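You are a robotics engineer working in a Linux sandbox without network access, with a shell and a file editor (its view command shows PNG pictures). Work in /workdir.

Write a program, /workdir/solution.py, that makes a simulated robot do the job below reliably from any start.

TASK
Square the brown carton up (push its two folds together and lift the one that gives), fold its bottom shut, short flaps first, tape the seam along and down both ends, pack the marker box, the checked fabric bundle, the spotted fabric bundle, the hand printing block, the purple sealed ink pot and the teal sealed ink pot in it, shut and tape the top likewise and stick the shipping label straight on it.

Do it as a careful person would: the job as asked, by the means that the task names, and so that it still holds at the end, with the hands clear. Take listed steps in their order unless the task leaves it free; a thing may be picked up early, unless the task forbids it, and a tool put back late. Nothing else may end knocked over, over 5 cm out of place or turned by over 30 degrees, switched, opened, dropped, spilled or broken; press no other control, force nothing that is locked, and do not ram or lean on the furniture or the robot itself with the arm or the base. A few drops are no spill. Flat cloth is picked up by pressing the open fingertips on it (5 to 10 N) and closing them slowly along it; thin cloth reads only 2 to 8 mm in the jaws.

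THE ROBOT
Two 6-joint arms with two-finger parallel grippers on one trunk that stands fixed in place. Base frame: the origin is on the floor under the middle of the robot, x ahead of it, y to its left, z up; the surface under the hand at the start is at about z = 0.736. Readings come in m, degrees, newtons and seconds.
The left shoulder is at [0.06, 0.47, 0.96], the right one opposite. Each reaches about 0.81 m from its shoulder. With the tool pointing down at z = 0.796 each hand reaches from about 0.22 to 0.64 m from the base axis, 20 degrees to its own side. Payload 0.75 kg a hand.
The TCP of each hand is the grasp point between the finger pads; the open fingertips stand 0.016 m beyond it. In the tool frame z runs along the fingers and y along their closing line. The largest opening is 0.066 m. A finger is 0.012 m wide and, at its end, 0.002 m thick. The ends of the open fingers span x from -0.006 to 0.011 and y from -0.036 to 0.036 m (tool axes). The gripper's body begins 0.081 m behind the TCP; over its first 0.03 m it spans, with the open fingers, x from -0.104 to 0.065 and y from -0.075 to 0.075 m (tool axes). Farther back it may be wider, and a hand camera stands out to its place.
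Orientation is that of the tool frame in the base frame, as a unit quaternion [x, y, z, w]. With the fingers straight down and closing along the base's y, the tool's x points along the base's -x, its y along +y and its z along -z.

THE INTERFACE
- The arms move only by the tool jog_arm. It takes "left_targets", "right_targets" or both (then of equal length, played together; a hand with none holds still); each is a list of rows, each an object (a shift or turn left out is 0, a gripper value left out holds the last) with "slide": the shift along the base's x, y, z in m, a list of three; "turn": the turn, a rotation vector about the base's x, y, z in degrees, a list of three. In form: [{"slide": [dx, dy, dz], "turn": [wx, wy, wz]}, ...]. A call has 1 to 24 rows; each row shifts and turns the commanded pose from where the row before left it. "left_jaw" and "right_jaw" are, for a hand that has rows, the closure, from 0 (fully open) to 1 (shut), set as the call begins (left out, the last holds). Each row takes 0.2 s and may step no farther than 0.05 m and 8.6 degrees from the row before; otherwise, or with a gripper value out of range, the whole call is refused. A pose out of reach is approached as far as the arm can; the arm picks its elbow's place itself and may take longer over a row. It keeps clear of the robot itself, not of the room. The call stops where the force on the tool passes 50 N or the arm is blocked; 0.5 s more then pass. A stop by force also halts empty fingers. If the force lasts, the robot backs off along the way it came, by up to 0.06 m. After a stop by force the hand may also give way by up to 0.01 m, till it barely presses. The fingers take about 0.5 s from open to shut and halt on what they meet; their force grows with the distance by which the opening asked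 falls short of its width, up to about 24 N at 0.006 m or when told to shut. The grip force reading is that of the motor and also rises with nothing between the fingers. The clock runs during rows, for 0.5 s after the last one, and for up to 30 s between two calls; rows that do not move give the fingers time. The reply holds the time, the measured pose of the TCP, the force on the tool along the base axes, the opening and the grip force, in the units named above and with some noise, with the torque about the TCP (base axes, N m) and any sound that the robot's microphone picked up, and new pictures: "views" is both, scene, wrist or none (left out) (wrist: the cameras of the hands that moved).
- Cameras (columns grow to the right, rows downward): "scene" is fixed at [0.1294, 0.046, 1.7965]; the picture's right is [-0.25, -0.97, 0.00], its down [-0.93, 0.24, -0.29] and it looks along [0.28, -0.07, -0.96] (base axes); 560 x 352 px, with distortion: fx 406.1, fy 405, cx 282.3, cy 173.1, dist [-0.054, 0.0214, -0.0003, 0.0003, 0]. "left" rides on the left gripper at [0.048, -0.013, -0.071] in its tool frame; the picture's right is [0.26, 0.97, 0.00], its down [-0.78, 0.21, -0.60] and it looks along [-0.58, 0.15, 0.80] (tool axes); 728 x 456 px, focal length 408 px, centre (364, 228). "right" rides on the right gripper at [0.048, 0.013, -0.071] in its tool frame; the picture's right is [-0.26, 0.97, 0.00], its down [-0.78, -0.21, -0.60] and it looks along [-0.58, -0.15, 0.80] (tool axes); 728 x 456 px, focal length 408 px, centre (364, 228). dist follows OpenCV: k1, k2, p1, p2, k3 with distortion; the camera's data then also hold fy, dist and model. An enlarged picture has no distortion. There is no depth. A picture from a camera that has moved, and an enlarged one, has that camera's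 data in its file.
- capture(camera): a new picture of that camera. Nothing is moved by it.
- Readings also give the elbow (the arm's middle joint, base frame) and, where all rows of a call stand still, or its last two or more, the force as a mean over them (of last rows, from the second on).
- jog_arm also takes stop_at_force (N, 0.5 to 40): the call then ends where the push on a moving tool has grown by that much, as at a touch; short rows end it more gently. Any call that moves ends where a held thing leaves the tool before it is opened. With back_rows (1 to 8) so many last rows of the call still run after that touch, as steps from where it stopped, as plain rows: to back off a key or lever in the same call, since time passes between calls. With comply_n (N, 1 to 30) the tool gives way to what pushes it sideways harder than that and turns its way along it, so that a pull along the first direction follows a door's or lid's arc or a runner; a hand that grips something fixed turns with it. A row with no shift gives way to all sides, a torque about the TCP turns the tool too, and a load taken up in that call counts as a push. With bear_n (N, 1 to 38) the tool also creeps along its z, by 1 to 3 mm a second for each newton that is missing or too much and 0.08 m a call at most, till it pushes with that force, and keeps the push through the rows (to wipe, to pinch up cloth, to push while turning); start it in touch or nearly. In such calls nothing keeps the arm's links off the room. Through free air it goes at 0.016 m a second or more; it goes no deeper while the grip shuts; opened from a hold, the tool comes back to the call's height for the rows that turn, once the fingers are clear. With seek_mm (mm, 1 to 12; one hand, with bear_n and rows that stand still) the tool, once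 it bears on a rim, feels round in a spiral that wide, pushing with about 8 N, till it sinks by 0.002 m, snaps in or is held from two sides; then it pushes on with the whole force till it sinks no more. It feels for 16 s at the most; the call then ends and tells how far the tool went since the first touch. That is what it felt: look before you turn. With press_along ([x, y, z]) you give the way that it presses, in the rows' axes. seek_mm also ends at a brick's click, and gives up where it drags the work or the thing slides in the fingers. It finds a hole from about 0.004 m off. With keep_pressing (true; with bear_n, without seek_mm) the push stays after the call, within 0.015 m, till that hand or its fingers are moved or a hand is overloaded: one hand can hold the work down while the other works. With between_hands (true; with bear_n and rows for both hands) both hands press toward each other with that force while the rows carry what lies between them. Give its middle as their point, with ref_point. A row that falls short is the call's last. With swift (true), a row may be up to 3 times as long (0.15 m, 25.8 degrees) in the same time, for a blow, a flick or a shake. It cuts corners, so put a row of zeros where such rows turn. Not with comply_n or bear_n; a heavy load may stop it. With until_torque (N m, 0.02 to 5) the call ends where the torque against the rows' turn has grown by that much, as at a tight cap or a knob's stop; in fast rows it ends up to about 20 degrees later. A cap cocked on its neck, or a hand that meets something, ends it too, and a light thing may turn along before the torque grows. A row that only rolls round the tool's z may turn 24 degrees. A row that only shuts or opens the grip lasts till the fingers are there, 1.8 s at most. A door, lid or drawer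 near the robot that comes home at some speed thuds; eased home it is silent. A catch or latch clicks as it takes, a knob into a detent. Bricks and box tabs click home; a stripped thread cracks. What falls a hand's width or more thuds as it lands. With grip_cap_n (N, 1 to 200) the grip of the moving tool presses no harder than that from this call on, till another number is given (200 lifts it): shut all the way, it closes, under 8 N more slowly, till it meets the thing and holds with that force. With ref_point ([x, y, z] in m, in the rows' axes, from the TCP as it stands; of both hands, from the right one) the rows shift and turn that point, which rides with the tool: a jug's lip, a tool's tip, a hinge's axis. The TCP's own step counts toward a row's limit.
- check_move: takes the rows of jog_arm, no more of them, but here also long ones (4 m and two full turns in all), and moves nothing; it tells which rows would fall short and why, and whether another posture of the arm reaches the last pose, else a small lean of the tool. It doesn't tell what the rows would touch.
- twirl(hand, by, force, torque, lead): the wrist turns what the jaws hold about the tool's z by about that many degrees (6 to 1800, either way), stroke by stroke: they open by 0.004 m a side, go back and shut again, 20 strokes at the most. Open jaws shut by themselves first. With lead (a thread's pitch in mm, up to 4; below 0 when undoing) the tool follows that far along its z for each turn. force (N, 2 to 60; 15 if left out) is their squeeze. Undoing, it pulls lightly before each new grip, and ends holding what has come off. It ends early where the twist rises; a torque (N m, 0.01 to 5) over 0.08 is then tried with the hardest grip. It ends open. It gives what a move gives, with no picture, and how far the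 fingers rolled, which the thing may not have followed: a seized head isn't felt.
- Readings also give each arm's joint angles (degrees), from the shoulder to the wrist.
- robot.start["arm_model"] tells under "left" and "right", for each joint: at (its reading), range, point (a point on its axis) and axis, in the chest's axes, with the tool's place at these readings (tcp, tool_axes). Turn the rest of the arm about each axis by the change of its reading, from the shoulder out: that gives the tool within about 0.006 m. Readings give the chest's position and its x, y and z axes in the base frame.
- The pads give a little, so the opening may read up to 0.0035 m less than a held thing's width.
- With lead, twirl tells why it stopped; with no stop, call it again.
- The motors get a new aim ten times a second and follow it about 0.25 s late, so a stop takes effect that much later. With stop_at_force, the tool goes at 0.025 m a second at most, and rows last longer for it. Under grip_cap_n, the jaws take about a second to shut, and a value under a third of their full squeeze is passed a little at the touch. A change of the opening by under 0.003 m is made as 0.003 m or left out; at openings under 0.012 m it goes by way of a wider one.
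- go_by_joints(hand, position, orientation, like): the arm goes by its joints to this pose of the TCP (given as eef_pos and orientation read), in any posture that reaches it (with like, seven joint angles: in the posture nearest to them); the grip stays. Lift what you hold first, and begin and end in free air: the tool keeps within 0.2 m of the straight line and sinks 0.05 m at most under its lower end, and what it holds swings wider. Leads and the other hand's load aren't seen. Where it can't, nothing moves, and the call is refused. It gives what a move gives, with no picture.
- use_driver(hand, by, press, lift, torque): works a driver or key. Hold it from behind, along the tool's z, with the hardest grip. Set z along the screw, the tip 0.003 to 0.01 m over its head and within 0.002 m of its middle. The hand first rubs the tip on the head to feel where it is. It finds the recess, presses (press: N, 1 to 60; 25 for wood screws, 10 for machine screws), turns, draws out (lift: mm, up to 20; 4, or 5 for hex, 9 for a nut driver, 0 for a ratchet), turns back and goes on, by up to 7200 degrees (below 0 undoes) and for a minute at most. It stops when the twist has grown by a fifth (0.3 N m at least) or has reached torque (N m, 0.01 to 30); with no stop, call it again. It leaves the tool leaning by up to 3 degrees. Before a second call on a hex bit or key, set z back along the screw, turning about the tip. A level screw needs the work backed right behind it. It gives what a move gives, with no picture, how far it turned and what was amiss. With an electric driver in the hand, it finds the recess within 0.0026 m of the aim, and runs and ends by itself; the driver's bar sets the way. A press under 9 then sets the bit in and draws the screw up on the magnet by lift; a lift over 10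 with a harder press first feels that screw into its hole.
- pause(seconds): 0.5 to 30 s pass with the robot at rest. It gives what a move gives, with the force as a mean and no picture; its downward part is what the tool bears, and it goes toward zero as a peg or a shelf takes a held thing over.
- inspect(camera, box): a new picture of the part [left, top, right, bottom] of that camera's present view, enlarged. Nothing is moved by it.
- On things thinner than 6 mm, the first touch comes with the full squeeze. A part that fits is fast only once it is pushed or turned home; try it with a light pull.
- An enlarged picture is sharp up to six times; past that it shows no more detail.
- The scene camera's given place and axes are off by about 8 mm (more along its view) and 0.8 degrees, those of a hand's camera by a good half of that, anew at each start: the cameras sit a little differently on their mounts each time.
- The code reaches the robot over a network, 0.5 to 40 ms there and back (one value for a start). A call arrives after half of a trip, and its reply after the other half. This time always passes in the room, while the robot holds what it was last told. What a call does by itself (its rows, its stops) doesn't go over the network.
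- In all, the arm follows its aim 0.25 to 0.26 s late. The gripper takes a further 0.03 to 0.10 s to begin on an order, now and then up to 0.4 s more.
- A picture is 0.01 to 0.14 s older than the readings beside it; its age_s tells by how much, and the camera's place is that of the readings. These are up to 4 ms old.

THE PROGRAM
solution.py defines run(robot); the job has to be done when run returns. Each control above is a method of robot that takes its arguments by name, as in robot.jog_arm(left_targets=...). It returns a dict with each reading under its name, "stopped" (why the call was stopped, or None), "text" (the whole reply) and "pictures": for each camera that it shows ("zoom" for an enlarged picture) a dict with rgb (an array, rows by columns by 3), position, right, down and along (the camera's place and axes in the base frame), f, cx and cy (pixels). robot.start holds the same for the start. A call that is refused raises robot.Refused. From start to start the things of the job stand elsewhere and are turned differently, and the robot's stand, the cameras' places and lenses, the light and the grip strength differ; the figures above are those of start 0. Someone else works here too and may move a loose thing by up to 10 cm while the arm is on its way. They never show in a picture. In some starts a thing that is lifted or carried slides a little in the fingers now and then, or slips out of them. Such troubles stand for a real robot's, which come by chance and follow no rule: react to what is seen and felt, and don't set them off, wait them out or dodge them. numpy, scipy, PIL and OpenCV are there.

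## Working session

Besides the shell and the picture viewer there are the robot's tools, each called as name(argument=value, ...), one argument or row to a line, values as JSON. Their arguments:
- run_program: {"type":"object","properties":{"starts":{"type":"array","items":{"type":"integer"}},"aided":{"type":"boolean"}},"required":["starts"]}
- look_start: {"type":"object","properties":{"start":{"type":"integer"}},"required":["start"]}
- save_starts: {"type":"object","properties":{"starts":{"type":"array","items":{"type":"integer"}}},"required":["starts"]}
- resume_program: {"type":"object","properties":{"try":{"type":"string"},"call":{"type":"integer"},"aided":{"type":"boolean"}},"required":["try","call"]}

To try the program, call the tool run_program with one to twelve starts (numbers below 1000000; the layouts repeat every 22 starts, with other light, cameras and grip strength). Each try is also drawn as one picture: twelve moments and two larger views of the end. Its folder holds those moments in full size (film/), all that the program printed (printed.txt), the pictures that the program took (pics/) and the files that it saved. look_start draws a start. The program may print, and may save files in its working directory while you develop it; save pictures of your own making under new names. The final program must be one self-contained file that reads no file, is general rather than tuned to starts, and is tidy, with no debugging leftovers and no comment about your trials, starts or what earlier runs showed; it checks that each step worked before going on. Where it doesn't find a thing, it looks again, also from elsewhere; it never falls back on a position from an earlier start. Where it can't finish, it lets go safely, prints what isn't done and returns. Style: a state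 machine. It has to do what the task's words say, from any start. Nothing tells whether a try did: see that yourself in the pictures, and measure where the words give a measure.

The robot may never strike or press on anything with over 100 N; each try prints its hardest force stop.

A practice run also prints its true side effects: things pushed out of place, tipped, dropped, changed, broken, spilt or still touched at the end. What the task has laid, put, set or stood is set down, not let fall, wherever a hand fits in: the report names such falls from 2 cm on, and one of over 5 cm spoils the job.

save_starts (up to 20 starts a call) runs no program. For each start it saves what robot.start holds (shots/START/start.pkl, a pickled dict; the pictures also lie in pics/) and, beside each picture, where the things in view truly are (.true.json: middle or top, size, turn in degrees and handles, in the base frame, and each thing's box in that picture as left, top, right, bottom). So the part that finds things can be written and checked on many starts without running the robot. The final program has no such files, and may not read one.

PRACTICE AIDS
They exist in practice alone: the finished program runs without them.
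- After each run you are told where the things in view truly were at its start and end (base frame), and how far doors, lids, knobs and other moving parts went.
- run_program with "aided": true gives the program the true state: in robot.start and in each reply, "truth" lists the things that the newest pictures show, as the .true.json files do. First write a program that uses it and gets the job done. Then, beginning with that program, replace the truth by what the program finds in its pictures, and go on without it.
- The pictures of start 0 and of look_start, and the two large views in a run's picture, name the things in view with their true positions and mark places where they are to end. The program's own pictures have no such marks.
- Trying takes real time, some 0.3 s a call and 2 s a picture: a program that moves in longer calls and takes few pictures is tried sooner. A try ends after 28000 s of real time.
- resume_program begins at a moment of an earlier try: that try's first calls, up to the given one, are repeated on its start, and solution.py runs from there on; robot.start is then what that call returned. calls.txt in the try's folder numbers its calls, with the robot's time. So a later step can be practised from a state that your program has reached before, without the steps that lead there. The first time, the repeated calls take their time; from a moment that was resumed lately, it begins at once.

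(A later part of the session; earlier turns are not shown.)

```bash
cd /workdir; sed -n 1,620p src/60_job.py
```

```text
# ----------------------------------------------------------------- the job

LYING_X, FOLDING_Y = 0.475, -0.045


def lifted(side, pose, height):
    """A hand's pose that much higher, drawn in toward the shoulder if need be."""
    wrist = pose.at(0, 0, -HAND) + height * UP - shoulder(side)
    surplus = max(norm(level(wrist)) - math.sqrt(0.575 ** 2 - wrist[2] ** 2), 0)
    return pose.moved(height * UP - surplus * unit(level(wrist)))


def raised(side, q, height):
    """The same for a posture, with the wrist's joints unchanged."""
    return np.r_[posture(side, lifted(side, tool_pose(side, q), height))[:3], q[3:]]


class Job:
    """A state machine: each state is a method that does one step, checks it and returns the next state. A failed
    check raises Trouble; each stage of the job names a state that then sees how things stand and picks up from there."""

    MOST_MISHAPS = 4

    def __init__(self, robot):
        self.rig = Rig(robot)
        self.left, self.right = self.rig.arms
        self.goods, self.gun, self.label = goods(), tape_gun(), shipping_label()
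        self.stages = [("find the things", "review_table"),
                       ("square the carton up", "review_tube"),
                       ("fold and tape its bottom", "review_flaps"),
                       ("turn it over", "review_box"),
                       *((f"pack the {good.name}", "review_good") for good in self.goods),
                       ("fold and tape its top", "review_flaps"),
                       ("stick the label on", "review_label")]
        self.table, self.crease_strength, self.mishaps = TABLE, 1.1, 0
        self.edge = self.carton = self.crease_site = self.standing_sites = self.taping_sites = None
        self.gun_in_hand = self.gun_rest = self.pick = self.slant = None
        self.creased, self.rips = np.zeros(4), Counter()
        self.levered = self.lid_held = self.label_laid = False

    def run(self):
        state = self.get_ready
        while state:
            state = self.step(state)
        print("Not done: " + "; ".join(task for task, _ in self.stages) if self.stages else "All done.")

    def step(self, state):
        try:
            return state()
        except Trouble as trouble:
            print(f"{state.__name__}: {trouble}")
            self.mishaps += 1
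            if self.mishaps <= self.MOST_MISHAPS:
                return getattr(self, self.stages[0][1])
            return self.give_up if self.mishaps <= self.MOST_MISHAPS + 3 else None

    def end_stage(self):
        self.stages.pop(0)
        self.mishaps, self.creased, self.rips = 0, np.zeros(4), Counter()

    def give_up(self):
        self.put_down_gun()
        self.put_down_good()
        self.withdraw(self.right, self.left)

    # ---- clearing the hands

    def park(self, *arms):
        for arm in arms:
            arm.relax()
        self.rig.swing({arm: PARKED for arm in arms})

    def rise(self, arm, height=0.23):
        """Raise a hand's fingertips straight up to a height above the table."""
        arm.relax()
        track = [arm.goal_q]
        for _ in np.arange(arm.goal.at(*TIP)[2], self.table + height, 0.015):
            q = joints_for(arm.side, lifted(arm.side, tool_pose(arm.side, track[-1]), 0.015), track[-1])[0]
            track.append(q if ease(q) > -3 and np.abs(q - track[-1]).max() < 8 else raised(arm.side, track[-1], 0.015))
        self.rig.play({arm: track})

    def withdraw(self, *arms):
        """Let go, back away and park, one hand after the other; a hand that holds the carton goes last."""
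        for arm in sorted(arms, key=lambda arm: arm.holds):
            arm.relax()
            if self.levered and arm is self.left:
                self.release_back_flap()
            if np.abs(arm.goal_q - PARKED).max() > 5:
                self.rig.hold(arm)
                self.rig.grip({arm: min(arm.opening + 0.016, WIDE)}, grip_cap_n=200)
                for length in (0.06, 0.03):
                    clear = arm.goal.moved(0.01 * UP - length * arm.goal.R[:, 2])
                    if ease(joints_for(arm.side, clear, arm.goal_q)[0]) > -6 and clear.at(0, 0, -HAND)[0] > 0.15:
                        self.rig.move({arm: clear}, speed=0.05)
                        break
                self.rise(arm, 0.32)
                self.park(arm)
            self.rig.go_by_joints(arm, PARKED)
            self.lid_held &= arm is self.right

    # ---- looking

    def views_of_table(self, arm, near):
        """One view after another: from above, then from a free hand in other postures."""
        if near:
            yield self.rig.overlook(near.p, 0.2)
        for y in (0.35, 0, 0.6, -0.35):
            yield self.rig.overlook(vec(0.48, y * arm.side, self.table), 0.26)
        for q in SURVEY[[13, 4, 12, 6]]:
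            self.rig.swing({arm: q})
            view = self.rig.look(arm)
            self.park(arm)
            yield view

    def find(self, thing, arm, height=0.0):
        for view in self.views_of_table(arm, thing.pose):
            pose = thing.search(view, arm.table + height)
            if pose:
                close = self.rig.overlook(pose.at(*thing.middle), 0.07 + norm(thing.high - thing.low) / 2)
                thing.pose = thing.refine([view, close], pose)
                return
        raise Trouble(f"the {thing.name} is not to be seen")

    @staticmethod
    def confirm(thing, view, within=0.012):
        """Make sure, with a hand about to take a thing, that it still lies where it was seen."""
        pose = thing.refine([view], thing.pose)
        shift = norm(pose.at(*thing.middle) - thing.pose.at(*thing.middle))
        if share(view, thing.colours, outline(view, thing.at(pose))) < 0.2 or shift > within:
            raise Trouble(f"the {thing.name} has been moved")

    def confirm_carton(self, folds=OPEN_FLAPS):
        """The same for the carton, however it stands or lies."""
        middle = self.carton.middle
        view = self.rig.overlook(middle, 0.25)

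        def pieces(x, y, yaw):
            return self.carton._replace(pose=self.carton.pose.swung(middle, UP, yaw).moved(vec(x, y, 0))).pieces(folds)

        x, y, yaw = fit([view], CARD, pieces, (0, 0, 0), (0.01, 0.01, 4), stiffness=100)
        if math.hypot(x, y) > 0.009 or abs(yaw) > 4:
            raise Trouble("the carton has been moved")

    def check_carton(self, view, pieces):
        region = outline(view, pieces)
        bare = cv2.erode(np.uint8(view.painted("table")), np.ones((7, 7), np.uint8))
        if share(view, CARD, region) < 0.3 or bare[region > 0].mean() > 0.03:
            raise Trouble("the carton is not as it should be")

    def spot_carton(self, height):
        """A view of the whole working place, and the middle of the carton in it if its top is so high."""
        view = self.rig.overlook(vec(0.45, 0, self.table), 0.4)
        spots = blobs(view, CARD, self.table + height, 0.35)
        if not len(spots):
            raise Trouble("the carton is not to be seen")
        return view, spots[0]

    def see_flat_carton(self):
        view, spot = self.spot_carton(0)
        x, y, yaw = fit([view], ("card",), lambda *place: flat_carton(*place, self.table), (*spot[:2], 0), (0.03, 0.03, 12))
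        self.carton = Carton(lying(x, y, self.table, yaw, 2), 2, False)
        self.check_carton(view, self.carton.pieces())
        return view

    def see_lying_carton(self, middle, *corner):
        def carton(x, y, yaw, corner=90):
            return Carton(lying(x, y, self.table, yaw, max(corner, 2)), max(corner, 2), self.carton.upright)

        view = self.rig.overlook(middle, 0.28)
        self.carton = carton(*fit([view], CARD, lambda *numbers: carton(*numbers).pieces(),
                                  (*middle[:2], 0, *corner), (0.02, 0.02, 6, 8)[:3 + len(corner)]))
        self.check_carton(view, self.carton.pieces())

    def see_carton(self, folds=OPEN_FLAPS, sheared=False):
        """Find the standing carton near where it was."""
        def carton(x, y, yaw, corner=90):
            return Carton(placed(x, y, self.table, yaw), corner, self.carton.upright)

        view, count = self.rig.overlook(self.carton.middle, 0.23), 3 + sheared
        if sheared:
            self.carton = max(map(self.carton.sheared, range(15, 100, 5)),
                              key=lambda option: np.vdot(view.evidence(CARD), outline(view, option.pieces(folds))))
        guess, steps = (*self.carton.pose.p[:2], self.carton.pose.yaw, self.carton.corner), (0.012, 0.012, 5, 6)
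        self.carton = carton(*fit([view], CARD, lambda *numbers: carton(*numbers).pieces(folds), guess[:count], steps[:count]))
        self.check_carton(view, self.carton.pieces(folds))
        return view

    def stands_at(self, site, slack=1):
        return norm(level(self.carton.pose.p - site.p)) < 0.015 * slack and abs(self.carton.pose.yaw - site.yaw) < 4 * slack

    def check_site(self, site, slack=1):
        if not self.stands_at(site, slack):
            raise Trouble("the carton has strayed from its place")

    # ---- getting ready

    def get_ready(self):
        rig = self.rig
        for arm in rig.arms:
            rig.go_by_joints(arm, PARKED)
        hand_views = calibrate(rig)
        view = self.see_flat_carton()
        guess = (*self.carton.middle[:2], bearing(-self.carton.pose.R[:, 2]), TABLE)
        self.table = fit([view] + hand_views[6:12] + hand_views[20:26], ("card",), flat_carton, guess, (0.004, 0.004, 1, 0.006))[3] + 0.002
        self.left.table = self.right.table = self.table
        self.edge = table_edge(view, self.table)
        return self.take_stock

    def take_stock(self):
        """Find all things, and choose where the carton is to stand."""
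        for thing in self.goods:
            self.find(thing, self.left)
        self.find(self.gun, self.right, GUN_HEIGHT)
        self.find(self.label, self.right, LABEL_HEIGHT)
        edge = self.edge.at(0, -self.edge.p[1] - 0.08, 0)[0]
        ahead = np.clip(edge + 0.075, 0.41, 0.45) - shoulder(-1)[0]
        self.taping_sites = []
        for reach in (0.548, 0.575):
            aside = min(math.sqrt(reach ** 2 - ahead ** 2), 0.43)
            self.taping_sites.append(placed(*(shoulder(-1)[:2] + (ahead, aside)), self.table, atan2(aside, ahead)))

        near = max(edge + 0.055, 0.35)

        def room(y):
            folds = np.array(list(itertools.product(np.arange(near - 0.14, LYING_X + 0.14, 0.02),
                                                    (y - 2 * HALF_WIDE, y + 2 * HALF_LONG), [self.table])))
            hands = [self.room_at_folds(vec(x, y, self.table + BOARD), 0) for x in np.linspace(near, LYING_X, 4)]
            return min(self.room(folds), *hands, 0.03) - 0.01 * abs(y + 0.05)

        self.crease_site = vec(near, max(np.arange(-0.15, 0.03, 0.005), key=room), BOARD)
        ahead = np.clip(edge + 0.1, 0.385, 0.42)
        self.standing_sites = [placed(ahead, min(self.crease_site[1] - 0.01, FOLDING_Y), self.table, -4),
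                               placed(ahead, 0.6 * (ahead - 0.385), self.table, 2)]
        self.end_stage()
        return self.line_up

    def review_table(self):
        self.withdraw(*self.rig.arms)
        return self.get_ready if self.mishaps > 1 or not self.edge else self.take_stock

    def room(self, points, but=None):
        """How far some points keep from the loose things on the table."""
        return clearance(points, [piece for thing in (*self.goods, self.gun) if thing is not but for piece in thing.at(thing.pose)])

    def room_at_folds(self, crease, yaw):
        return self.room(np.vstack([pose.points(hand_points(WIDE)) for pose in straddle(crease, yaw, 2, 0.008)]))

    # ---- opening the carton

    def feel_table(self, poses):
        """Lower the outer fingertips onto the table and note its height for each hand."""
        for depth in np.arange(0.003, 0.02, 0.0025):
            self.rig.move({arm: pose.moved(-depth * UP) for arm, pose in poses.items()}, speed=0.02)
            for arm in poses:
                arm.table = arm.pose.at(*arm.push_point)[2]
            poses = {arm: pose for arm, pose in poses.items() if arm.lag()[2] > -0.004}
            if not poses:
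                break
        felt = [arm.table for arm in self.rig.arms]
        if poses or np.abs(np.subtract(felt, self.table)).max() > 0.0075:
            self.left.table = self.right.table = self.table
            raise Trouble("the fingers did not come down on the table")
        self.table = np.mean(felt)

    def at_folds(self, crease, yaw, corner=2, gap=0.0):
        return {arm: pose.moved(arm.table * UP) for arm, pose in zip(self.rig.arms, straddle(crease, yaw, corner, gap))}

    def squeeze(self, stations, force, seat=0, speed=0.06):
        """Push the folds together, and toward the crease that the carton rests on, while the hands go through
        stations (crease, yaw, corner); gives their distance."""
        arms, poses = self.rig.arms, [self.at_folds(*station) for station in stations]
        crease, yaw = stations[-1][:2]
        for arm in arms:
            down_the_wall = unit(crease + arm.table * UP - poses[-1][arm].at(*arm.push_point))
            arm.push = seat * down_the_wall - arm.side * force * heading(yaw + 90)
        self.rig.move({arm: [pose[arm] for pose in poses] for arm in arms}, speed=speed)
        return norm(np.subtract(*(arm.pose.at(*arm.push_point) for arm in arms)))

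    def line_up(self):
        """Take the flat carton between the hands, where they have room, and slide it straight before the robot."""
        rig, arms, site = self.rig, self.rig.arms, self.crease_site
        self.see_flat_carton()
        yaw = bearing(-self.carton.pose.R[:, 2])
        crease = level(self.carton.middle) - (HALF_LONG - HALF_WIDE) * heading(yaw + 90) + BOARD * UP

        def stations(along):
            start, end = crease + along * heading(yaw), site + along * X
            return [(start + (end - start) * done, yaw * (1 - done)) for done in np.linspace(0, 1, 6)]

        def room(along):
            return min(0.012, *(self.room_at_folds(p + self.table * UP, turn) for p, turn in stations(along))) - 0.02 * abs(along)

        way = stations(max(np.arange(-0.1, 0.041, 0.01), key=room))
        crease, end = way[0][0], way[-1][0]
        for arm in arms:
            arm.push_point = TIP + arm.side * WIDE / 2 * Y
        over = self.at_folds(crease + 0.1 * UP, yaw, gap=0.008)
        rig.swing({arm: posture(arm.side, pose) for arm, pose in over.items()}, jaws=dict.fromkeys(arms, WIDE))
        rig.settle(*arms, within=0.002)
        self.confirm_carton()
        rig.move(self.at_folds(crease + 0.01 * UP, yaw, gap=0.008), speed=0.06)
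        rig.settle(*arms)
        self.feel_table({arm: pose.moved((arm.table - pose.at(*arm.push_point)[2]) * UP) for arm, pose in over.items()})
        rig.move(self.at_folds(crease + 0.001 * UP, yaw, gap=0.008), speed=0.02)
        rig.move(self.at_folds(crease, yaw), speed=0.02)
        self.squeeze([(crease, yaw)], 4)
< truncated lines 309-339 >
...ck = np.clip(lack + 0.7 * wanting, -5, 3)
            squeeze(corners, force + lack, seat)
        for arm in arms:
            arm.relax()
        rig.move({arm: [arm.goal.moved(vec(0, 0.02 * arm.side, 0)), arm.goal.moved(vec(0, 0.06 * arm.side, 0.025))] for arm in arms}, speed=0.05)
        rig.move({arm: arm.goal.moved(0.13 * UP) for arm in arms})
        self.park(*arms)
        self.see_lying_carton(site + vec(0, 0.05, self.table + 0.05), 30)
        if self.carton.corner < 18:
            raise Trouble("the carton has sprung flat again")
        return self.stand_up

    def stand_up(self):
        """Take the lying carton by the upper flap of its near end and stand it on its far end."""
        rig, right = self.rig, self.right
        square = self.carton.sheared(90)
        pinch = square.back_pinch(-28)
        pinch = pinch.moved((square.back_pinch(0).p[2] - pinch.p[2]) * UP)
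        before = pinch.moved(-0.055 * pinch.R[:, 2])
        rig.swing({right: posture(-1, before.moved(0.1 * UP), -1)}, jaws={right: 0.056})
        rig.move({right: before})
        self.confirm_carton()
        rig.move({right: pinch}, speed=0.08)
        rig.grip({right: SHUT})
        rig.move({right: square.back_pinch(-18)}, speed=0.05)
        self.check_pinch(right)
        site = self.standing_sites[self.carton.upright]
        site = site.moved((right.table - site.p[2]) * UP)
        rig.cross(right, standing_track(right.goal_q, self.carton, site))
        rig.settle(right)
        self.carton = square._replace(pose=site)
        rig.move({right: [self.carton.back_pinch(0).moved(height * UP) for height in (0.008, -0.002)]}, speed=0.03)
        rig.move({right: self.carton.back_pinch(-3).moved(max(-right.lag()[2], 0) * UP)}, speed=0.03)
        self.check_pinch(right)
        self.see_carton(sheared=not self.carton.upright)
        self.end_stage()
        return self.let_go if self.carton.upright else self.crease_walls

    def crease_walls(self):
        """The open tube springs back askew: shear it well past square by its long flaps, so that it stays open."""
        rig, left, right = self.rig, self.left, self.right
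        start, back = self.carton, right.goal
        rig.swing({left: posture(1, start.front_pinch.moved(0.07 * UP), -1)}, jaws={left: 0.03})
        rig.settle(left)
        rig.move({left: start.front_pinch}, speed=0.06)
        rig.grip({left: SHUT})
        self.check_pinch(left)

        def shift(corner):
            y = start.sheared(90).pose.p[1]
            return (np.interp(corner, [min(start.corner, 80), 90, 140], [y, FOLDING_Y, FOLDING_Y + 0.025]) - y) * Y

        for corners, force in (((58, 74, 90), 1.4), ((105, 120, 130, 140), 2.6), ((120, 105, 88), 0)):
            for arm in rig.arms:
                arm.push_point, arm.push = TIP, -arm.side * force * start.pose.R[:, 1]
            rig.move({left: [start.sheared(corner).front_pinch.moved(shift(corner)) for corner in corners],
                      right: [back.moved(shift(corner)) for corner in corners]}, speed=0.06)
        rig.grip({left: 0.03})
        rig.move({left: [left.goal.moved(vec(0, aside, 0.06)) for aside in (0.01, 0.16)]}, speed=0.1)
        self.carton = start._replace(pose=start.pose.moved(shift(90)))
        self.see_carton(sheared=True)
        if not self.carton.square:
            raise Trouble("the carton does not stay square")
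        return self.fold_left

    def review_tube(self):
        """See whether the open tube lies or stands."""
        self.withdraw(*self.rig.arms)
        view, spot = self.spot_carton(0.05)

        def standing(x, y, yaw, corner):
            return Carton(placed(x, y, self.table, yaw), corner, False)

        def lying_down(x, y, yaw, corner):
            return Carton(lying(x, y, self.table, yaw, max(corner, 2)), max(corner, 2), False)

        def fitted(shape, corner):
            return shape(*fit([view], CARD, lambda *numbers: shape(*numbers).pieces(), (*spot[:2], 0, corner), (0.03, 0.03, 12, 12)))

        self.carton = max(fitted(lying_down, 15), fitted(standing, 40), fitted(standing, 100),
                          key=lambda carton: np.vdot(view.evidence(CARD) - 0.2, outline(view, carton.pieces())))
        self.check_carton(view, self.carton.pieces())
        if self.carton.pose.R[2, 2] < 0.5:
            return self.line_up
        self.end_stage()
        return self.brace

    @staticmethod
    def check_pinch(arm):
        if not 0.0012 < arm.opening < 0.008:
            raise Trouble(f"the {arm.name} hand does not hold the flap")

    # ---- folding the flaps

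    def bend(self, stroke, folds, brace=None):
        """Fold a flap with the force that its crease takes, while the other hand braces the carton against it."""
        arm, rest = stroke.arm, self.creased[stroke.flap.index] / 2
        for fold in folds:
            outward, force = stroke.flap.outward(fold), stroke.force(fold - rest) * self.crease_strength
            arm.push_point, arm.push = TIP + stroke.aside * Y, -force * outward
            goals, ways = {arm: stroke.pose(fold)}, {arm: -outward}
            if brace:
                brace.push_point, brace.push = brace.goal.local(stroke.point(fold)), force * level(outward)
                goals[brace], ways[brace] = brace.goal, level(outward)
            self.rig.move(goals, speed=0.04)
            if any(norm(hand.goal.p - hand.pose.p) > 0.018 for hand in goals):
                raise Trouble("the flap does not give")
            self.creased[stroke.flap.index] = max(fold, 2 * rest)
            lack = sum(hand.lag() @ way for hand, way in ways.items()) / sum((hand.give(way) for hand, way in ways.items()), 0.001)
            self.crease_strength = np.clip(self.crease_strength + 0.6 * lack / stroke.force(max(fold, 20)), 0.55, 1.7)

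    @property
    def sprung(self):
        """The flaps' folds when no hand holds them; a long flap that leans in traps the short ones."""
        folds = self.creased / 2
        return (85, 85, *folds[BACK:]) if folds[BACK] > 15 else folds

    def press_lid(self, arm):
        """Bear down on the shut flaps."""
        arm.relax(-15 * UP)
        self.rig.hold(*self.rig.arms, rows=2)
        if abs(arm.lag()[2]) > 0.009:
            raise Trouble(f"the {arm.name} hand does not rest on the shut flaps")

    def brace(self):
        """Hold the standing carton by its back flap, and draw it to its place if it has strayed."""
        rig, right = self.rig, self.right
        self.see_carton(self.sprung, sheared=not self.carton.upright)
        pinch = self.carton.back_pinch(0)
        over = pinch.moved(self.carton.pose.R @ vec(0, -0.035, 0.06))
        rig.swing({right: posture(-1, over.moved(self.carton.pose.R @ vec(-0.03, -0.065, 0.01)))}, jaws={right: 0.046})
        rig.move({right: over}, speed=0.08)
        rig.settle(right, within=0.002)
        self.confirm_carton(self.sprung)
        rig.move({right: pinch}, speed=0.06)
        rig.grip({right: SHUT})
        self.check_pinch(right)
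        site = self.standing_sites[1] if self.carton.upright else placed(self.standing_sites[0].p[0], FOLDING_Y, self.table, -4)
        placed_well = Carton(site, 90, self.carton.upright).sheared(self.carton.corner)
        if not self.stands_at(placed_well.pose, 1.5):
            self.carton = placed_well
            rig.move({right: [pinch.moved(0.003 * UP), self.carton.back_pinch(0).moved(0.003 * UP), self.carton.back_pinch(0)]}, speed=0.04)
            rig.settle(right, within=0.003)
            self.see_carton(self.sprung, sheared=not self.carton.upright)
        if self.carton.upright and self.goods:
            return self.let_go
        return self.fold_left if self.carton.square else self.crease_walls

    @property
    def left_stroke(self):
        flap = self.carton.flaps[LEFT]
        return Stroke(self.left, flap, 0.05, HALF_WIDE - 0.016, pitched(flap.inward, STRADDLE), -0.019)

    def fold_left(self):
        """Shut the left flap with the front finger, from so near the back wall that the push does not shear the tube.
        The jaws then stand astride the back flap, and pinch it."""
        rig, left, right = self.rig, self.left, self.right
        self.carton = self.carton.sheared(90)
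        stroke = self.left_stroke
        rig.swing({left: posture(1, stroke.pose(0, 0.04).moved(0.08 * UP), -1)}, jaws={left: -2 * stroke.aside})
        rig.move({left: stroke.pose(0, 0.04)}, speed=0.08)
        rig.settle(left)
        rig.move({left: stroke.pose(0)}, speed=0.05)
        self.bend(stroke, (5, 15, 30, 45, 60, 75), right)
        right.relax()
        left.push = left.push * 0.6
        rig.move({left: stroke.pose(90), right: right.goal}, speed=0.04)
        rig.settle(left, within=0.002, gain=0.5)
        rig.grip({left: SHUT})
        self.check_pinch(left)
        left.relax()
        rig.grip({left: SHUT, right: 0.046})
        rig.move({right: [right.goal.moved(self.carton.pose.R @ shift) for shift in (vec(0, -0.035, 0.06), vec(-0.03, -0.1, 0.07))]}, speed=0.08)
        self.park(right)
        self.see_carton((80, *self.sprung[RIGHT:]), sheared=True)
        if not self.carton.square:
            self.creased[LEFT] = 0
            raise Trouble("the carton has gone out of square")
        return self.fold_right

    def fold_right(self):
        """Shut the right flap, and lever the back flap over both short ones so that it holds them down."""
        rig, left, right, axes = self.rig, self.left, self.right, self.carton.pose.R
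        stroke = Stroke(right, self.carton.flaps[RIGHT], 0.06, 0.02, axes @ pitched(Y, 64))
        rig.swing({right: posture(-1, stroke.pose(0, 0.02).moved(0.07 * UP))}, jaws={right: SHUT})
        rig.move({right: [stroke.pose(0, 0.02), stroke.pose(0, 0.003)]}, speed=0.08)
        self.bend(stroke, (15, 30, 45, 60, 75, 88), left)
        if right.lag()[2] < -0.003:  # The flap has caught on the back wall; drawing it outward squares the tube.
            rig.move({right: stroke._replace(radius=0.05).pose(90)}, speed=0.02)
        left.relax()
        back = self.carton.flaps[BACK]
        left.push_point, left.push, pinch = left.goal.local(back.hinge), -6 * UP, left.goal
        for fold, torque in ((20, 0.5), (LEVERED, 0.6)):
            left.twist = torque * back.axis
            rig.move({left: pinch.swung(back.hinge, back.axis, fold)}, speed=0.04)
        self.creased[BACK], self.levered = LEVERED, True
        self.check_pinch(left)
        right.relax()
        rig.move({right: [right.goal.moved(axes @ shift) for shift in (vec(0, -0.02, 0.025), vec(-0.01, -0.08, 0.04), vec(-0.01, -0.08, 0.11))]}, speed=0.08)
        return self.carry_over

    def carry_over(self):
        """Carry the carton by its long flaps to where the tape gun can get round it."""
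        rig, left, right = self.rig, self.left, self.right
        self.see_carton((88, 88, LEVERED, 0))
        site, pinch = self.taping_sites[self.carton.upright], self.carton.pinch(-1)
        rig.move({right: pinch.moved(0.06 * UP)}, jaws={right: 0.036})
        rig.move({right: pinch}, speed=0.06)
        rig.grip({right: SHUT})
        self.check_pinch(right)
        start = self.carton.pose
        site = site.moved((start.p[2] - site.p[2]) * UP)
        way = [start.toward(site, done).moved(0.008 * UP) for done in np.linspace(0, 1, 7)] + [site]
        left.relax()
        rig.move({arm: [pose.then(start.inverse().then(arm.goal)) for pose in way] for arm in rig.arms}, speed=0.05)
        left.relax(-6 * UP)
        rig.hold(left)
        self.check_pinch(left)
        rig.grip({right: 0.036})
        rig.move({right: [right.goal.moved(0.055 * UP), right.goal.moved(site.R @ vec(-0.04, 0, 0.055))]}, speed=0.08)
        self.carton = self.carton._replace(pose=site)
        self.see_carton((88, 88, LEVERED, 0))
        return self.fold_front

    def fold_front(self):
        """Crease the front flap with one finger opposite the left hand, so that the push does not turn the carton.
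        Then shut it where the left hand keeps its room; the other finger now backs the front wall."""
        rig, left, right = self.rig, self.left, self.right
        stroke = Stroke(right, self.carton.flaps[FRONT], 0.055, 0.045, self.carton.pose.R @ rot(Y, -20) @ pitched(Y, 30), -WIDE / 2)
        nearer = stroke._replace(along=-0.04)
        rig.move({right: [stroke.pose(0, 0.03).moved(0.04 * UP), stroke.pose(0, 0.02), stroke.pose(0, 0.002)]}, speed=0.1, jaws={right: WIDE})
        self.bend(stroke, range(15, 91, 15), left)
        left.relax(-6 * UP)
        right.relax()
        rig.move({left: [left.goal] * 4, right: [stroke.pose(70), stroke.pose(50), stroke.pose(35, 0.006), nearer.pose(35, 0.006)]}, speed=0.07)
        self.bend(nearer, (45, 60, 75, 90), left)
        self.press_lid(right)
        return self.fold_back

    def release_back_flap(self):
        """Ease the levered flap back first; it would jam in open jaws that stand askew to it."""
        rig, left, back = self.rig, self.left, self.carton.flaps[BACK]
        self.levered = False
        left.relax()
        rig.move({left: left.goal.swung(back.hinge, back.axis, self.sprung[BACK] - LEVERED)}, speed=0.05)
        rig.grip({left: 0.036})
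        rig.move({left: [left.goal.moved(self.carton.pose.R @ vec(-0.012, 0.075, height)) for height in (0.04, 0.07)]}, speed=0.08)

    def fold_back(self):
        """Let the back flap go, shut it from outside and hold both long flaps down with the left hand."""
        rig, left, right = self.rig, self.left, self.right
        self.release_back_flap()
        self.see_carton((90, 90, self.sprung[BACK], 90))
        axes = self.carton.pose.R
        stroke = Stroke(left, self.carton.flaps[BACK], 0.066, -0.05, axes @ pitched(-Y, 35), 0.019)
        rig.swing({left: posture(1, stroke.pose(15, 0.01).moved(axes @ vec(0, 0.16, 0.06)))}, speed=0.1)
        rig.move({left: [stroke.pose(15, 0.01).moved(axes @ vec(0, 0.05, 0.05)), stroke.pose(15, 0.01)]}, speed=0.08)
        self.bend(stroke, (45, 60, 75, 90))
        left.push_point = TIP
        right.relax()
        self.press_lid(left)
        rig.move({right: right.goal.moved(axes @ vec(-0.03, -0.05, 0.08))})
        self.park(right)
        self.see_carton(SHUT_FLAPS)
        self.check_site(self.taping_sites[self.carton.upright])
        self.lid_held = True
        return self.take_gun

    def review_flaps(self):
        """Begin again at the last point where the flaps could be left to themselves."""
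        site = self.taping_sites[self.carton.upright]
        self.put_down_gun()
        if self.lid_held and self.mishaps < 3:
            self.withdraw(self.right)
            self.press_lid(self.left)
            self.see_carton(SHUT_FLAPS)
            if self.stands_at(site):
                return self.take_gun
        self.withdraw(*self.rig.arms)
        if self.rips.pop("far end", 0):
            return self.check_tape
        if not self.creased[BACK]:
```

```bash
cd /workdir; sed -n 306,342p src/60_job.py; echo ......; sed -n 620,900p src/60_job.py
```

```text
        rig.move(self.at_folds(crease + 0.001 * UP, yaw, gap=0.008), speed=0.02)
        rig.move(self.at_folds(crease, yaw), speed=0.02)
        self.squeeze([(crease, yaw)], 4)
        span = self.squeeze(way[1:], 4, speed=0.03)
        if abs(span - 2 * (HALF_LONG + HALF_WIDE)) > 0.013:
            raise Trouble("the carton is not between the hands")
        for arm in arms:
            arm.relax()
        for place in (end, site):
            rig.move(self.at_folds(place, 0, gap=0.005), speed=0.04)
        return self.square_up

    def square_up(self):
        """Push the two folds together, lift them until the carton is square, and lay it down again."""
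        rig, arms, site = self.rig, self.rig.arms, self.crease_site

        def squeeze(corners, force, seat=0):
            return self.squeeze([(site, 0, corner) for corner in corners], force, seat)

        rig.settle(*arms)
        flat = [squeeze([2], force) for force in (0, 5, 9)][-1]
        squeeze([6, 12, 18], 9)
        if not any(flat - squeeze([18], force) > 0.002 + 0.00005 * force for force in (14, 18, 22, 25)):
            squeeze([18], 9)
            squeeze([12, 6, 2], 5)
            raise Trouble("the folds do not give")
        for corner, force in ((18, 12), (22, 10), (30, 8)):
            squeeze([corner], force)
        site = vec(LYING_X, *site[1:])
        lack = 0.0
        for corners, force, seat in (([30], 7, 1), ([38], 5, 5), ([50], 3, 7), ([62], 2, 8), ([70, 78], 2, 8), ([87], 2, 8),
                                     ([96], 2, 8), ([87, 78], 2, 8), ([64, 50], 2, 8), ([40], 2, 8)):
            wanting = sum(arm.lag() @ (-arm.side * Y) + 0.001 for arm in arms) / sum(arm.give(Y) for arm in arms)
            lack = np.clip(lack + 0.7 * wanting, -5, 3)
            squeeze(corners, force + lack, seat)
        for arm in arms:
            arm.relax()
......
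        if not self.creased[BACK]:
            return self.brace
        stuck_down = self.rips["near half"] > 2
        self.slide_carton(site, SHUT_FLAPS if stuck_down else self.sprung)
        return self.steady_lid if stuck_down else self.retake_back_flap

    def retake_back_flap(self):
        rig, left, right, axes = self.rig, self.left, self.right, self.carton.pose.R
        back, upright = self.carton.flaps[BACK], self.left_stroke.pose(90)
        pinch = upright.swung(back.hinge, back.axis, self.sprung[BACK])
        before = pinch.moved(-0.07 * pinch.R[:, 2])
        rig.swing({left: posture(1, before.moved(0.05 * UP), -1)}, jaws={left: 0.03})
        rig.move({left: before}, speed=0.08)
        rig.settle(left)
        rig.move({left: pinch}, speed=0.05)
        rig.grip({left: SHUT})
        self.check_pinch(left)
        left.push_point, left.push = left.goal.local(back.hinge), -6 * UP
        rig.move({left: upright.swung(back.hinge, back.axis, LEVERED)}, speed=0.04)
        self.levered = True
        rig.swing({right: posture(-1, self.carton.pinch(-1).moved(axes @ vec(-0.04, 0, 0.055)))})
        return self.fold_front

    @property
    def steadying(self):
        """The left hand's pose on the taped-down back flap, clear of the gun's way."""
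        return self.carton.lid.then(touching(vec(0.058, 0.03, 0), UP, pitched(heading(-150), 42)))

    def steady_lid(self):
        self.rig.swing({self.left: posture(1, self.steadying.moved(0.08 * UP))}, jaws={self.left: SHUT})
        self.rig.move({self.left: self.steadying}, speed=0.04)
        self.left.push_point = TIP
        self.press_lid(self.left)
        self.lid_held = True
        return self.take_gun

    # ---- taping

    def take_gun(self):
        rig, right = self.rig, self.right
        self.find(self.gun, right, GUN_HEIGHT)
        grip = self.gun.pose.then(GUN_GRIP)

        def merit(option):
            turn, bend = option
            hand = grip.swung(grip.p, UP, turn)
            postures = [posture(-1, hand.moved(height * UP), bend) for height in (0, 0.05)]
            room = min(clearance(hand.points([RAIL, -HAND * UP]), [np.vstack(self.carton.pieces(SHUT_FLAPS))]) - 0.075,
                       clearance(hand.points(hand_points(0.045)), map(self.label.pose.points, FEEDER)))
            return min(6, 400 * room, *(min(ease(q), 110 - abs(q[3] - 30)) for q in postures)) - 0.3 * abs(turn)

        turn, bend = max(itertools.product(range(-12, 13, 2), (1, -1)), key=merit)
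        grip = grip.swung(grip.p, UP, turn)
        over = posture(-1, grip.moved(0.05 * UP), bend)
        rig.swing({right: raised(-1, over, 0.15)}, jaws={right: 0.045})
        rig.swing({right: over})
        rig.settle(right)
        self.confirm(self.gun, rig.look(right))
        rig.move({right: grip.moved(0.022 * UP)}, speed=0.05)
        rig.move({right: grip}, speed=0.012)
        rig.grip({right: SHUT})
        self.check_gun()
        self.gun_in_hand = gun_held()
        if self.gun_rest is None:
            self.gun_rest = over
        rig.move({right: grip.moved(0.05 * UP)}, speed=0.05)
        rig.swing({right: raised(-1, over, 0.2)}, speed=0.12)
        return self.tape_near_end

    def see_gun_in_hand(self):
        """Show the gun to the left hand and to the camera above, and find how it sits in the fingers."""
        rig, right = self.rig, self.right
        rig.swing({right: posture(-1, self.gun_hand(-0.17, 0.025, 0).moved(0.03 * self.carton.pose.R[:, 0]))}, speed=0.1)
        self.check_gun()
        views = [rig.look(self.left), rig.overlook(right.pose.at(*self.gun_in_hand.p), 0.15)]

        def tape(*slip):
            return [right.pose.then(gun_held(*slip)).points(piece) for piece in GUN_TAPE]

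        slip = fit(views, ("tape",), tape, (1.5, 0, 0), (3, 0.004, 0.002), stiffness=30, doubt=0.25)
        self.gun_in_hand = gun_held(*slip)

    def check_gun(self):
        if abs(self.right.opening - HANDLE) > 0.004:
            raise Trouble("the tape gun is not held by its handle")

    def gun_hand(self, *station):
        return self.carton.lid.then(gun_taping(*station)).then(self.gun_in_hand.inverse())

    def move_gun(self, *stations, push=(0, 0, 0), speed=0.05):
        self.right.push_point, self.right.push = self.gun_in_hand.p, self.carton.pose.R @ vec(*push)
        self.rig.move({self.right: [self.gun_hand(*station) for station in stations]}, speed=speed)

    def lay_tape(self, stretch, start, end, toward, force):
        """Set the roller on the carton and roll it to another station, listening for the tape to run off.
        On a wall the gun yields in the fingers; there it is pressed harder and harder until the tape takes."""
        rig, right = self.rig, self.right
        way = vec(0, *np.subtract(end, start)[:2])
        for index, station in enumerate(np.linspace(start, end, round(norm(way) / 0.01) + 1)):
            before = rig.sounds["rip"]
            if index == 0 or right.lag() @ self.carton.pose.R @ unit(way) > 0.014:
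                self.move_gun(station - 0.009 * vec(*toward[1:], 0))
                rig.settle(right, within=0.002, gain=0.7)
            self.move_gun(station, push=force * (toward + 0.2 * unit(way) * (index > 0)), speed=0.03)
            while index == 0 and toward[1] and rig.sounds["rip"] == before and force < 9:
                force += 1
                self.move_gun(station, push=force * toward)
            self.rips[stretch] += rig.sounds["rip"] - before
            self.check_gun()
        if self.rips[stretch] < norm(way) / 0.035:
            raise Trouble(f"the tape did not run onto the {stretch}")

    def tape_near_end(self):
        self.see_gun_in_hand()
        wall = -HALF_LONG - BOARD - ROLLER
        self.move_gun((wall - 0.016, 0, -5))
        self.lay_tape("near end", (wall, -0.042, -5), (wall, -0.009, -5), Y, 5)
        self.move_gun((wall - 0.002, 0.02, -5))
        return self.tape_seam

    def tape_seam(self):
        """Tape half of the seam, which then holds the flaps, and the rest with the left hand out of the way."""
        rig, left, lid = self.rig, self.left, self.carton.lid
        self.lay_tape("near half", (-0.108, ROLLER, -7), (0.01, ROLLER, -7), -UP, 6)
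        left.relax()
        rig.move({left: left.goal.moved(0.01 * UP)}, speed=0.03)
        rig.move({left: [left.goal.moved(lid.R @ vec(0.01, 0.05, 0.04)), self.steadying.moved(0.015 * UP)]}, jaws={left: SHUT})
        rig.move({left: self.steadying}, speed=0.04)
        self.press_lid(left)
        self.move_gun((0.01, 0.04, -7))
        self.flip_wrist(self.gun_hand(0.01, 0.04, 14))
        self.lay_tape("far half", (0.015, ROLLER, 14), (0.114, ROLLER, 14), -UP, 6)
        return self.tape_far_end

    def flip_wrist(self, goal):
        """Bend the right wrist the other way while the roller stays put; its joints cannot roll the whole seam."""
        right, roller = self.right, self.gun_in_hand.p
        start, end = right.goal_q, posture(-1, goal, -1)
        roll = (start[3] + start[5] + end[3] + end[5]) / 2
        bends = start[3:], (start[3], 8, roll - start[3]), (start[3], -8, roll - start[3]), (end[3], -8, roll - end[3]), end[3:]
        wrists = np.vstack([np.linspace(*bends[:2], 8), np.linspace(*bends[2:4], 20), np.linspace(*bends[3:], 8)])
        track = [np.r_[optimize.least_squares(lambda q: tool_pose(-1, np.r_[q, wrist]).at(*roller) - goal.at(*roller),
                                              start[:3]).x, wrist] for wrist in wrists]
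        self.rig.play({right: track[:8]})
        self.rig.go_by_joints(right, track[8])
        self.rig.play({right: track[8:]})
        self.rig.settle(right)

    def tape_far_end(self):
        wall = HALF_LONG + BOARD + ROLLER
        self.move_gun((0.11, 0.02, 14), (wall + 0.004, 0.02, 25), (wall + 0.004, 0, 52))
        self.lay_tape("far end", (wall, -0.015, 55), (wall, -0.041, 55), -Y, 5)
        self.move_gun((wall, -0.038, 38), push=-2 * Y)
        self.move_gun((wall + 0.015, -0.04, 30), (wall + 0.015, 0.03, 25))
        self.move_gun((0.08, 0.1, 14), speed=0.1)
        return self.put_gun_back

    def put_gun_back(self):
        rig, left = self.rig, self.left
        left.relax()
        self.lid_held = False
        rig.move({left: [left.goal.moved(0.01 * UP), left.goal.moved(self.carton.pose.R @ vec(0, 0.05, 0.08))]}, speed=0.08)
        self.park(left)
        self.put_down_gun()
        return self.check_tape

    def put_down_gun(self):
        """If the right hand holds the gun, lift it clear of the carton and lay it where it lay."""
        rig, right, over = self.rig, self.right, self.gun_rest
        if self.gun_in_hand and right.holds:
            right.relax()
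            x, y, z = self.carton.lid.local(right.goal.at(*self.gun_in_hand.p))
            if math.hypot(x, y) < 0.2 and z < 0.06:
                outward = self.carton.pose.R @ vec(0, math.copysign(0.015, y), 0) * (z < 0.005)
                rig.move({right: [right.goal.moved(outward), right.goal.moved(outward + (0.06 - z) * UP)]}, speed=0.05)
            rig.swing({right: raised(-1, over, 0.2)}, speed=0.12)
            rig.swing({right: over}, speed=0.12)
            rig.settle(right)
            rig.move({right: right.goal.moved(-0.026 * UP)}, speed=0.04)
            self.gun_in_hand = None
            rig.move({right: right.goal.moved(-0.019 * UP)}, speed=0.012)
            rig.grip({right: 0.045})
            rig.move({right: right.goal.moved(0.05 * UP)}, speed=0.08)
            rig.swing({right: raised(-1, over, 0.15)})
            self.park(right)
        self.gun_in_hand = None

    def check_tape(self):
        """Look at the seam from above, and at both ends with the hands."""
        rig, view = self.rig, self.see_carton(SHUT_FLAPS)
        if tape_contrast(view, self.carton.lid, SEAM).min() < 0.05:
            raise Trouble("the tape does not cover the seam")
        rig.swing({arm: posture(arm.side, self.carton.before_end(arm.side)) for arm in rig.arms}, jaws=dict.fromkeys(rig.arms, WIDE))
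        ends = [tape_contrast(rig.look(arm), self.carton.end(arm.side), (0.014, 0.03)) for arm in rig.arms]
        self.park(*rig.arms)
        if np.min(ends) < 0.03:
            raise Trouble("the tape does not go down both ends")
        self.end_stage()
        return self.take_label if self.carton.upright else self.turn_straight

    # ---- turning the carton over

    def carry_between(self, hold, way, push, bend, folds=SHUT_FLAPS):
        """Take the carton between the hands, as `hold` places them, through a list of frames and let it go."""
        rig, arms = self.rig, self.rig.arms

        def hands(pose, gap=0.0):
            return {arm: hold(arm.side, pose, gap) for arm in arms}

        rig.swing({arm: posture(arm.side, pose, bend) for arm, pose in hands(way[0].moved(0.11 * UP), 0.03).items()})
        self.confirm_carton(folds)
        rig.move(hands(way[0], 0.015), speed=0.1)
        rig.settle(*arms, within=0.002)
        rig.move(hands(way[0]), speed=0.02)
        for pose in way:
            for arm in arms:
                arm.push_point, arm.push = TIP, arm.side * pose.R @ push
            rig.move(hands(pose), speed=0.04)
        for arm in arms:
            arm.relax()
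        rig.move(hands(way[-1], 0.02), speed=0.03)
        rig.move(hands(way[-1].moved(0.1 * UP), 0.03))
        self.park(*arms)

    def slide_carton(self, site, folds=SHUT_FLAPS, slack=0.7):
        """Unless the carton stands at a site, slide it there by two opposite edges."""
        self.see_carton(folds)
        if not self.stands_at(site, slack):
            self.rig.grip(dict.fromkeys(self.rig.arms, WIDE))
            self.carry_between(self.carton.at_corners, [self.carton.pose.toward(site, done) for done in np.linspace(0, 1, 6)], -3 * heading(50), 1, folds)
            self.carton = self.carton._replace(pose=site)
            self.see_carton(folds)

    def turn_straight(self):
        """Turn the carton on the table until its front faces the robot."""
        self.slide_carton(placed(self.standing_sites[0].p[0], -0.05, self.table, 8))
        if abs(self.carton.pose.yaw) > 25:
            raise Trouble("the carton has not turned")
        return self.lay_over

    def lay_over(self):
        """Lift the carton between two fingertips near its front, so that it swings onto its back, and lay it down."""
        ahead, height = 0.064, 0.124
        start = self.carton.pose.then(placed(-ahead, 0, height, 0))
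        end = placed(0.42, -0.05, self.table + HALF_WIDE + BOARD + ahead, 0)
        top = start.toward(end, 0.7)
        self.rig.grip(dict.fromkeys(self.rig.arms, SHUT))
        self.carry_between(at_ends, [start, top.moved((self.table + 0.21 - top.p[2]) * UP), end], -4.5 * Y, -1)
        return self.see_which_way_up

    def see_which_way_up(self):
        """The carton's top shows the tape before it is turned, is plain while it lies, and open afterwards."""
        def box(x, y, yaw):
            return Carton(placed(x, y, self.table, yaw), 90, False)

        spot = self.spot_carton(WALL + FLAP)[1]
        view = self.rig.overlook(spot, 0.23)
        seen = box(*fit([view], CARD, lambda *place: box(*place).pieces(SHUT_FLAPS), (*spot[:2], 0), (0.02, 0.02, 10)))
        lies = np.median(tape_contrast(view, seen.lid, SEAM)) < 0.05
        self.carton = seen._replace(upright=bool(lies or self.carton.upright))
        if lies:
            self.see_lying_carton(seen.pose.at(-FLAP / 2, 0, HALF_WIDE))
            return self.stand_up
        if not self.carton.upright:
            return self.turn_straight
        self.end_stage()
        return self.brace

    def review_box(self):
        self.withdraw(*self.rig.arms)
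        return self.see_which_way_up

    # ---- packing

    def let_go(self):
        rig, right = self.rig, self.right
        rig.grip({right: 0.046})
        rig.move({right: [right.goal.moved(self.carton.pose.R @ shift) for shift in (vec(0, -0.035, 0.06), vec(-0.03, -0.1, 0.07))]}, speed=0.08)
        self.park(right)
        return self.take_good
```

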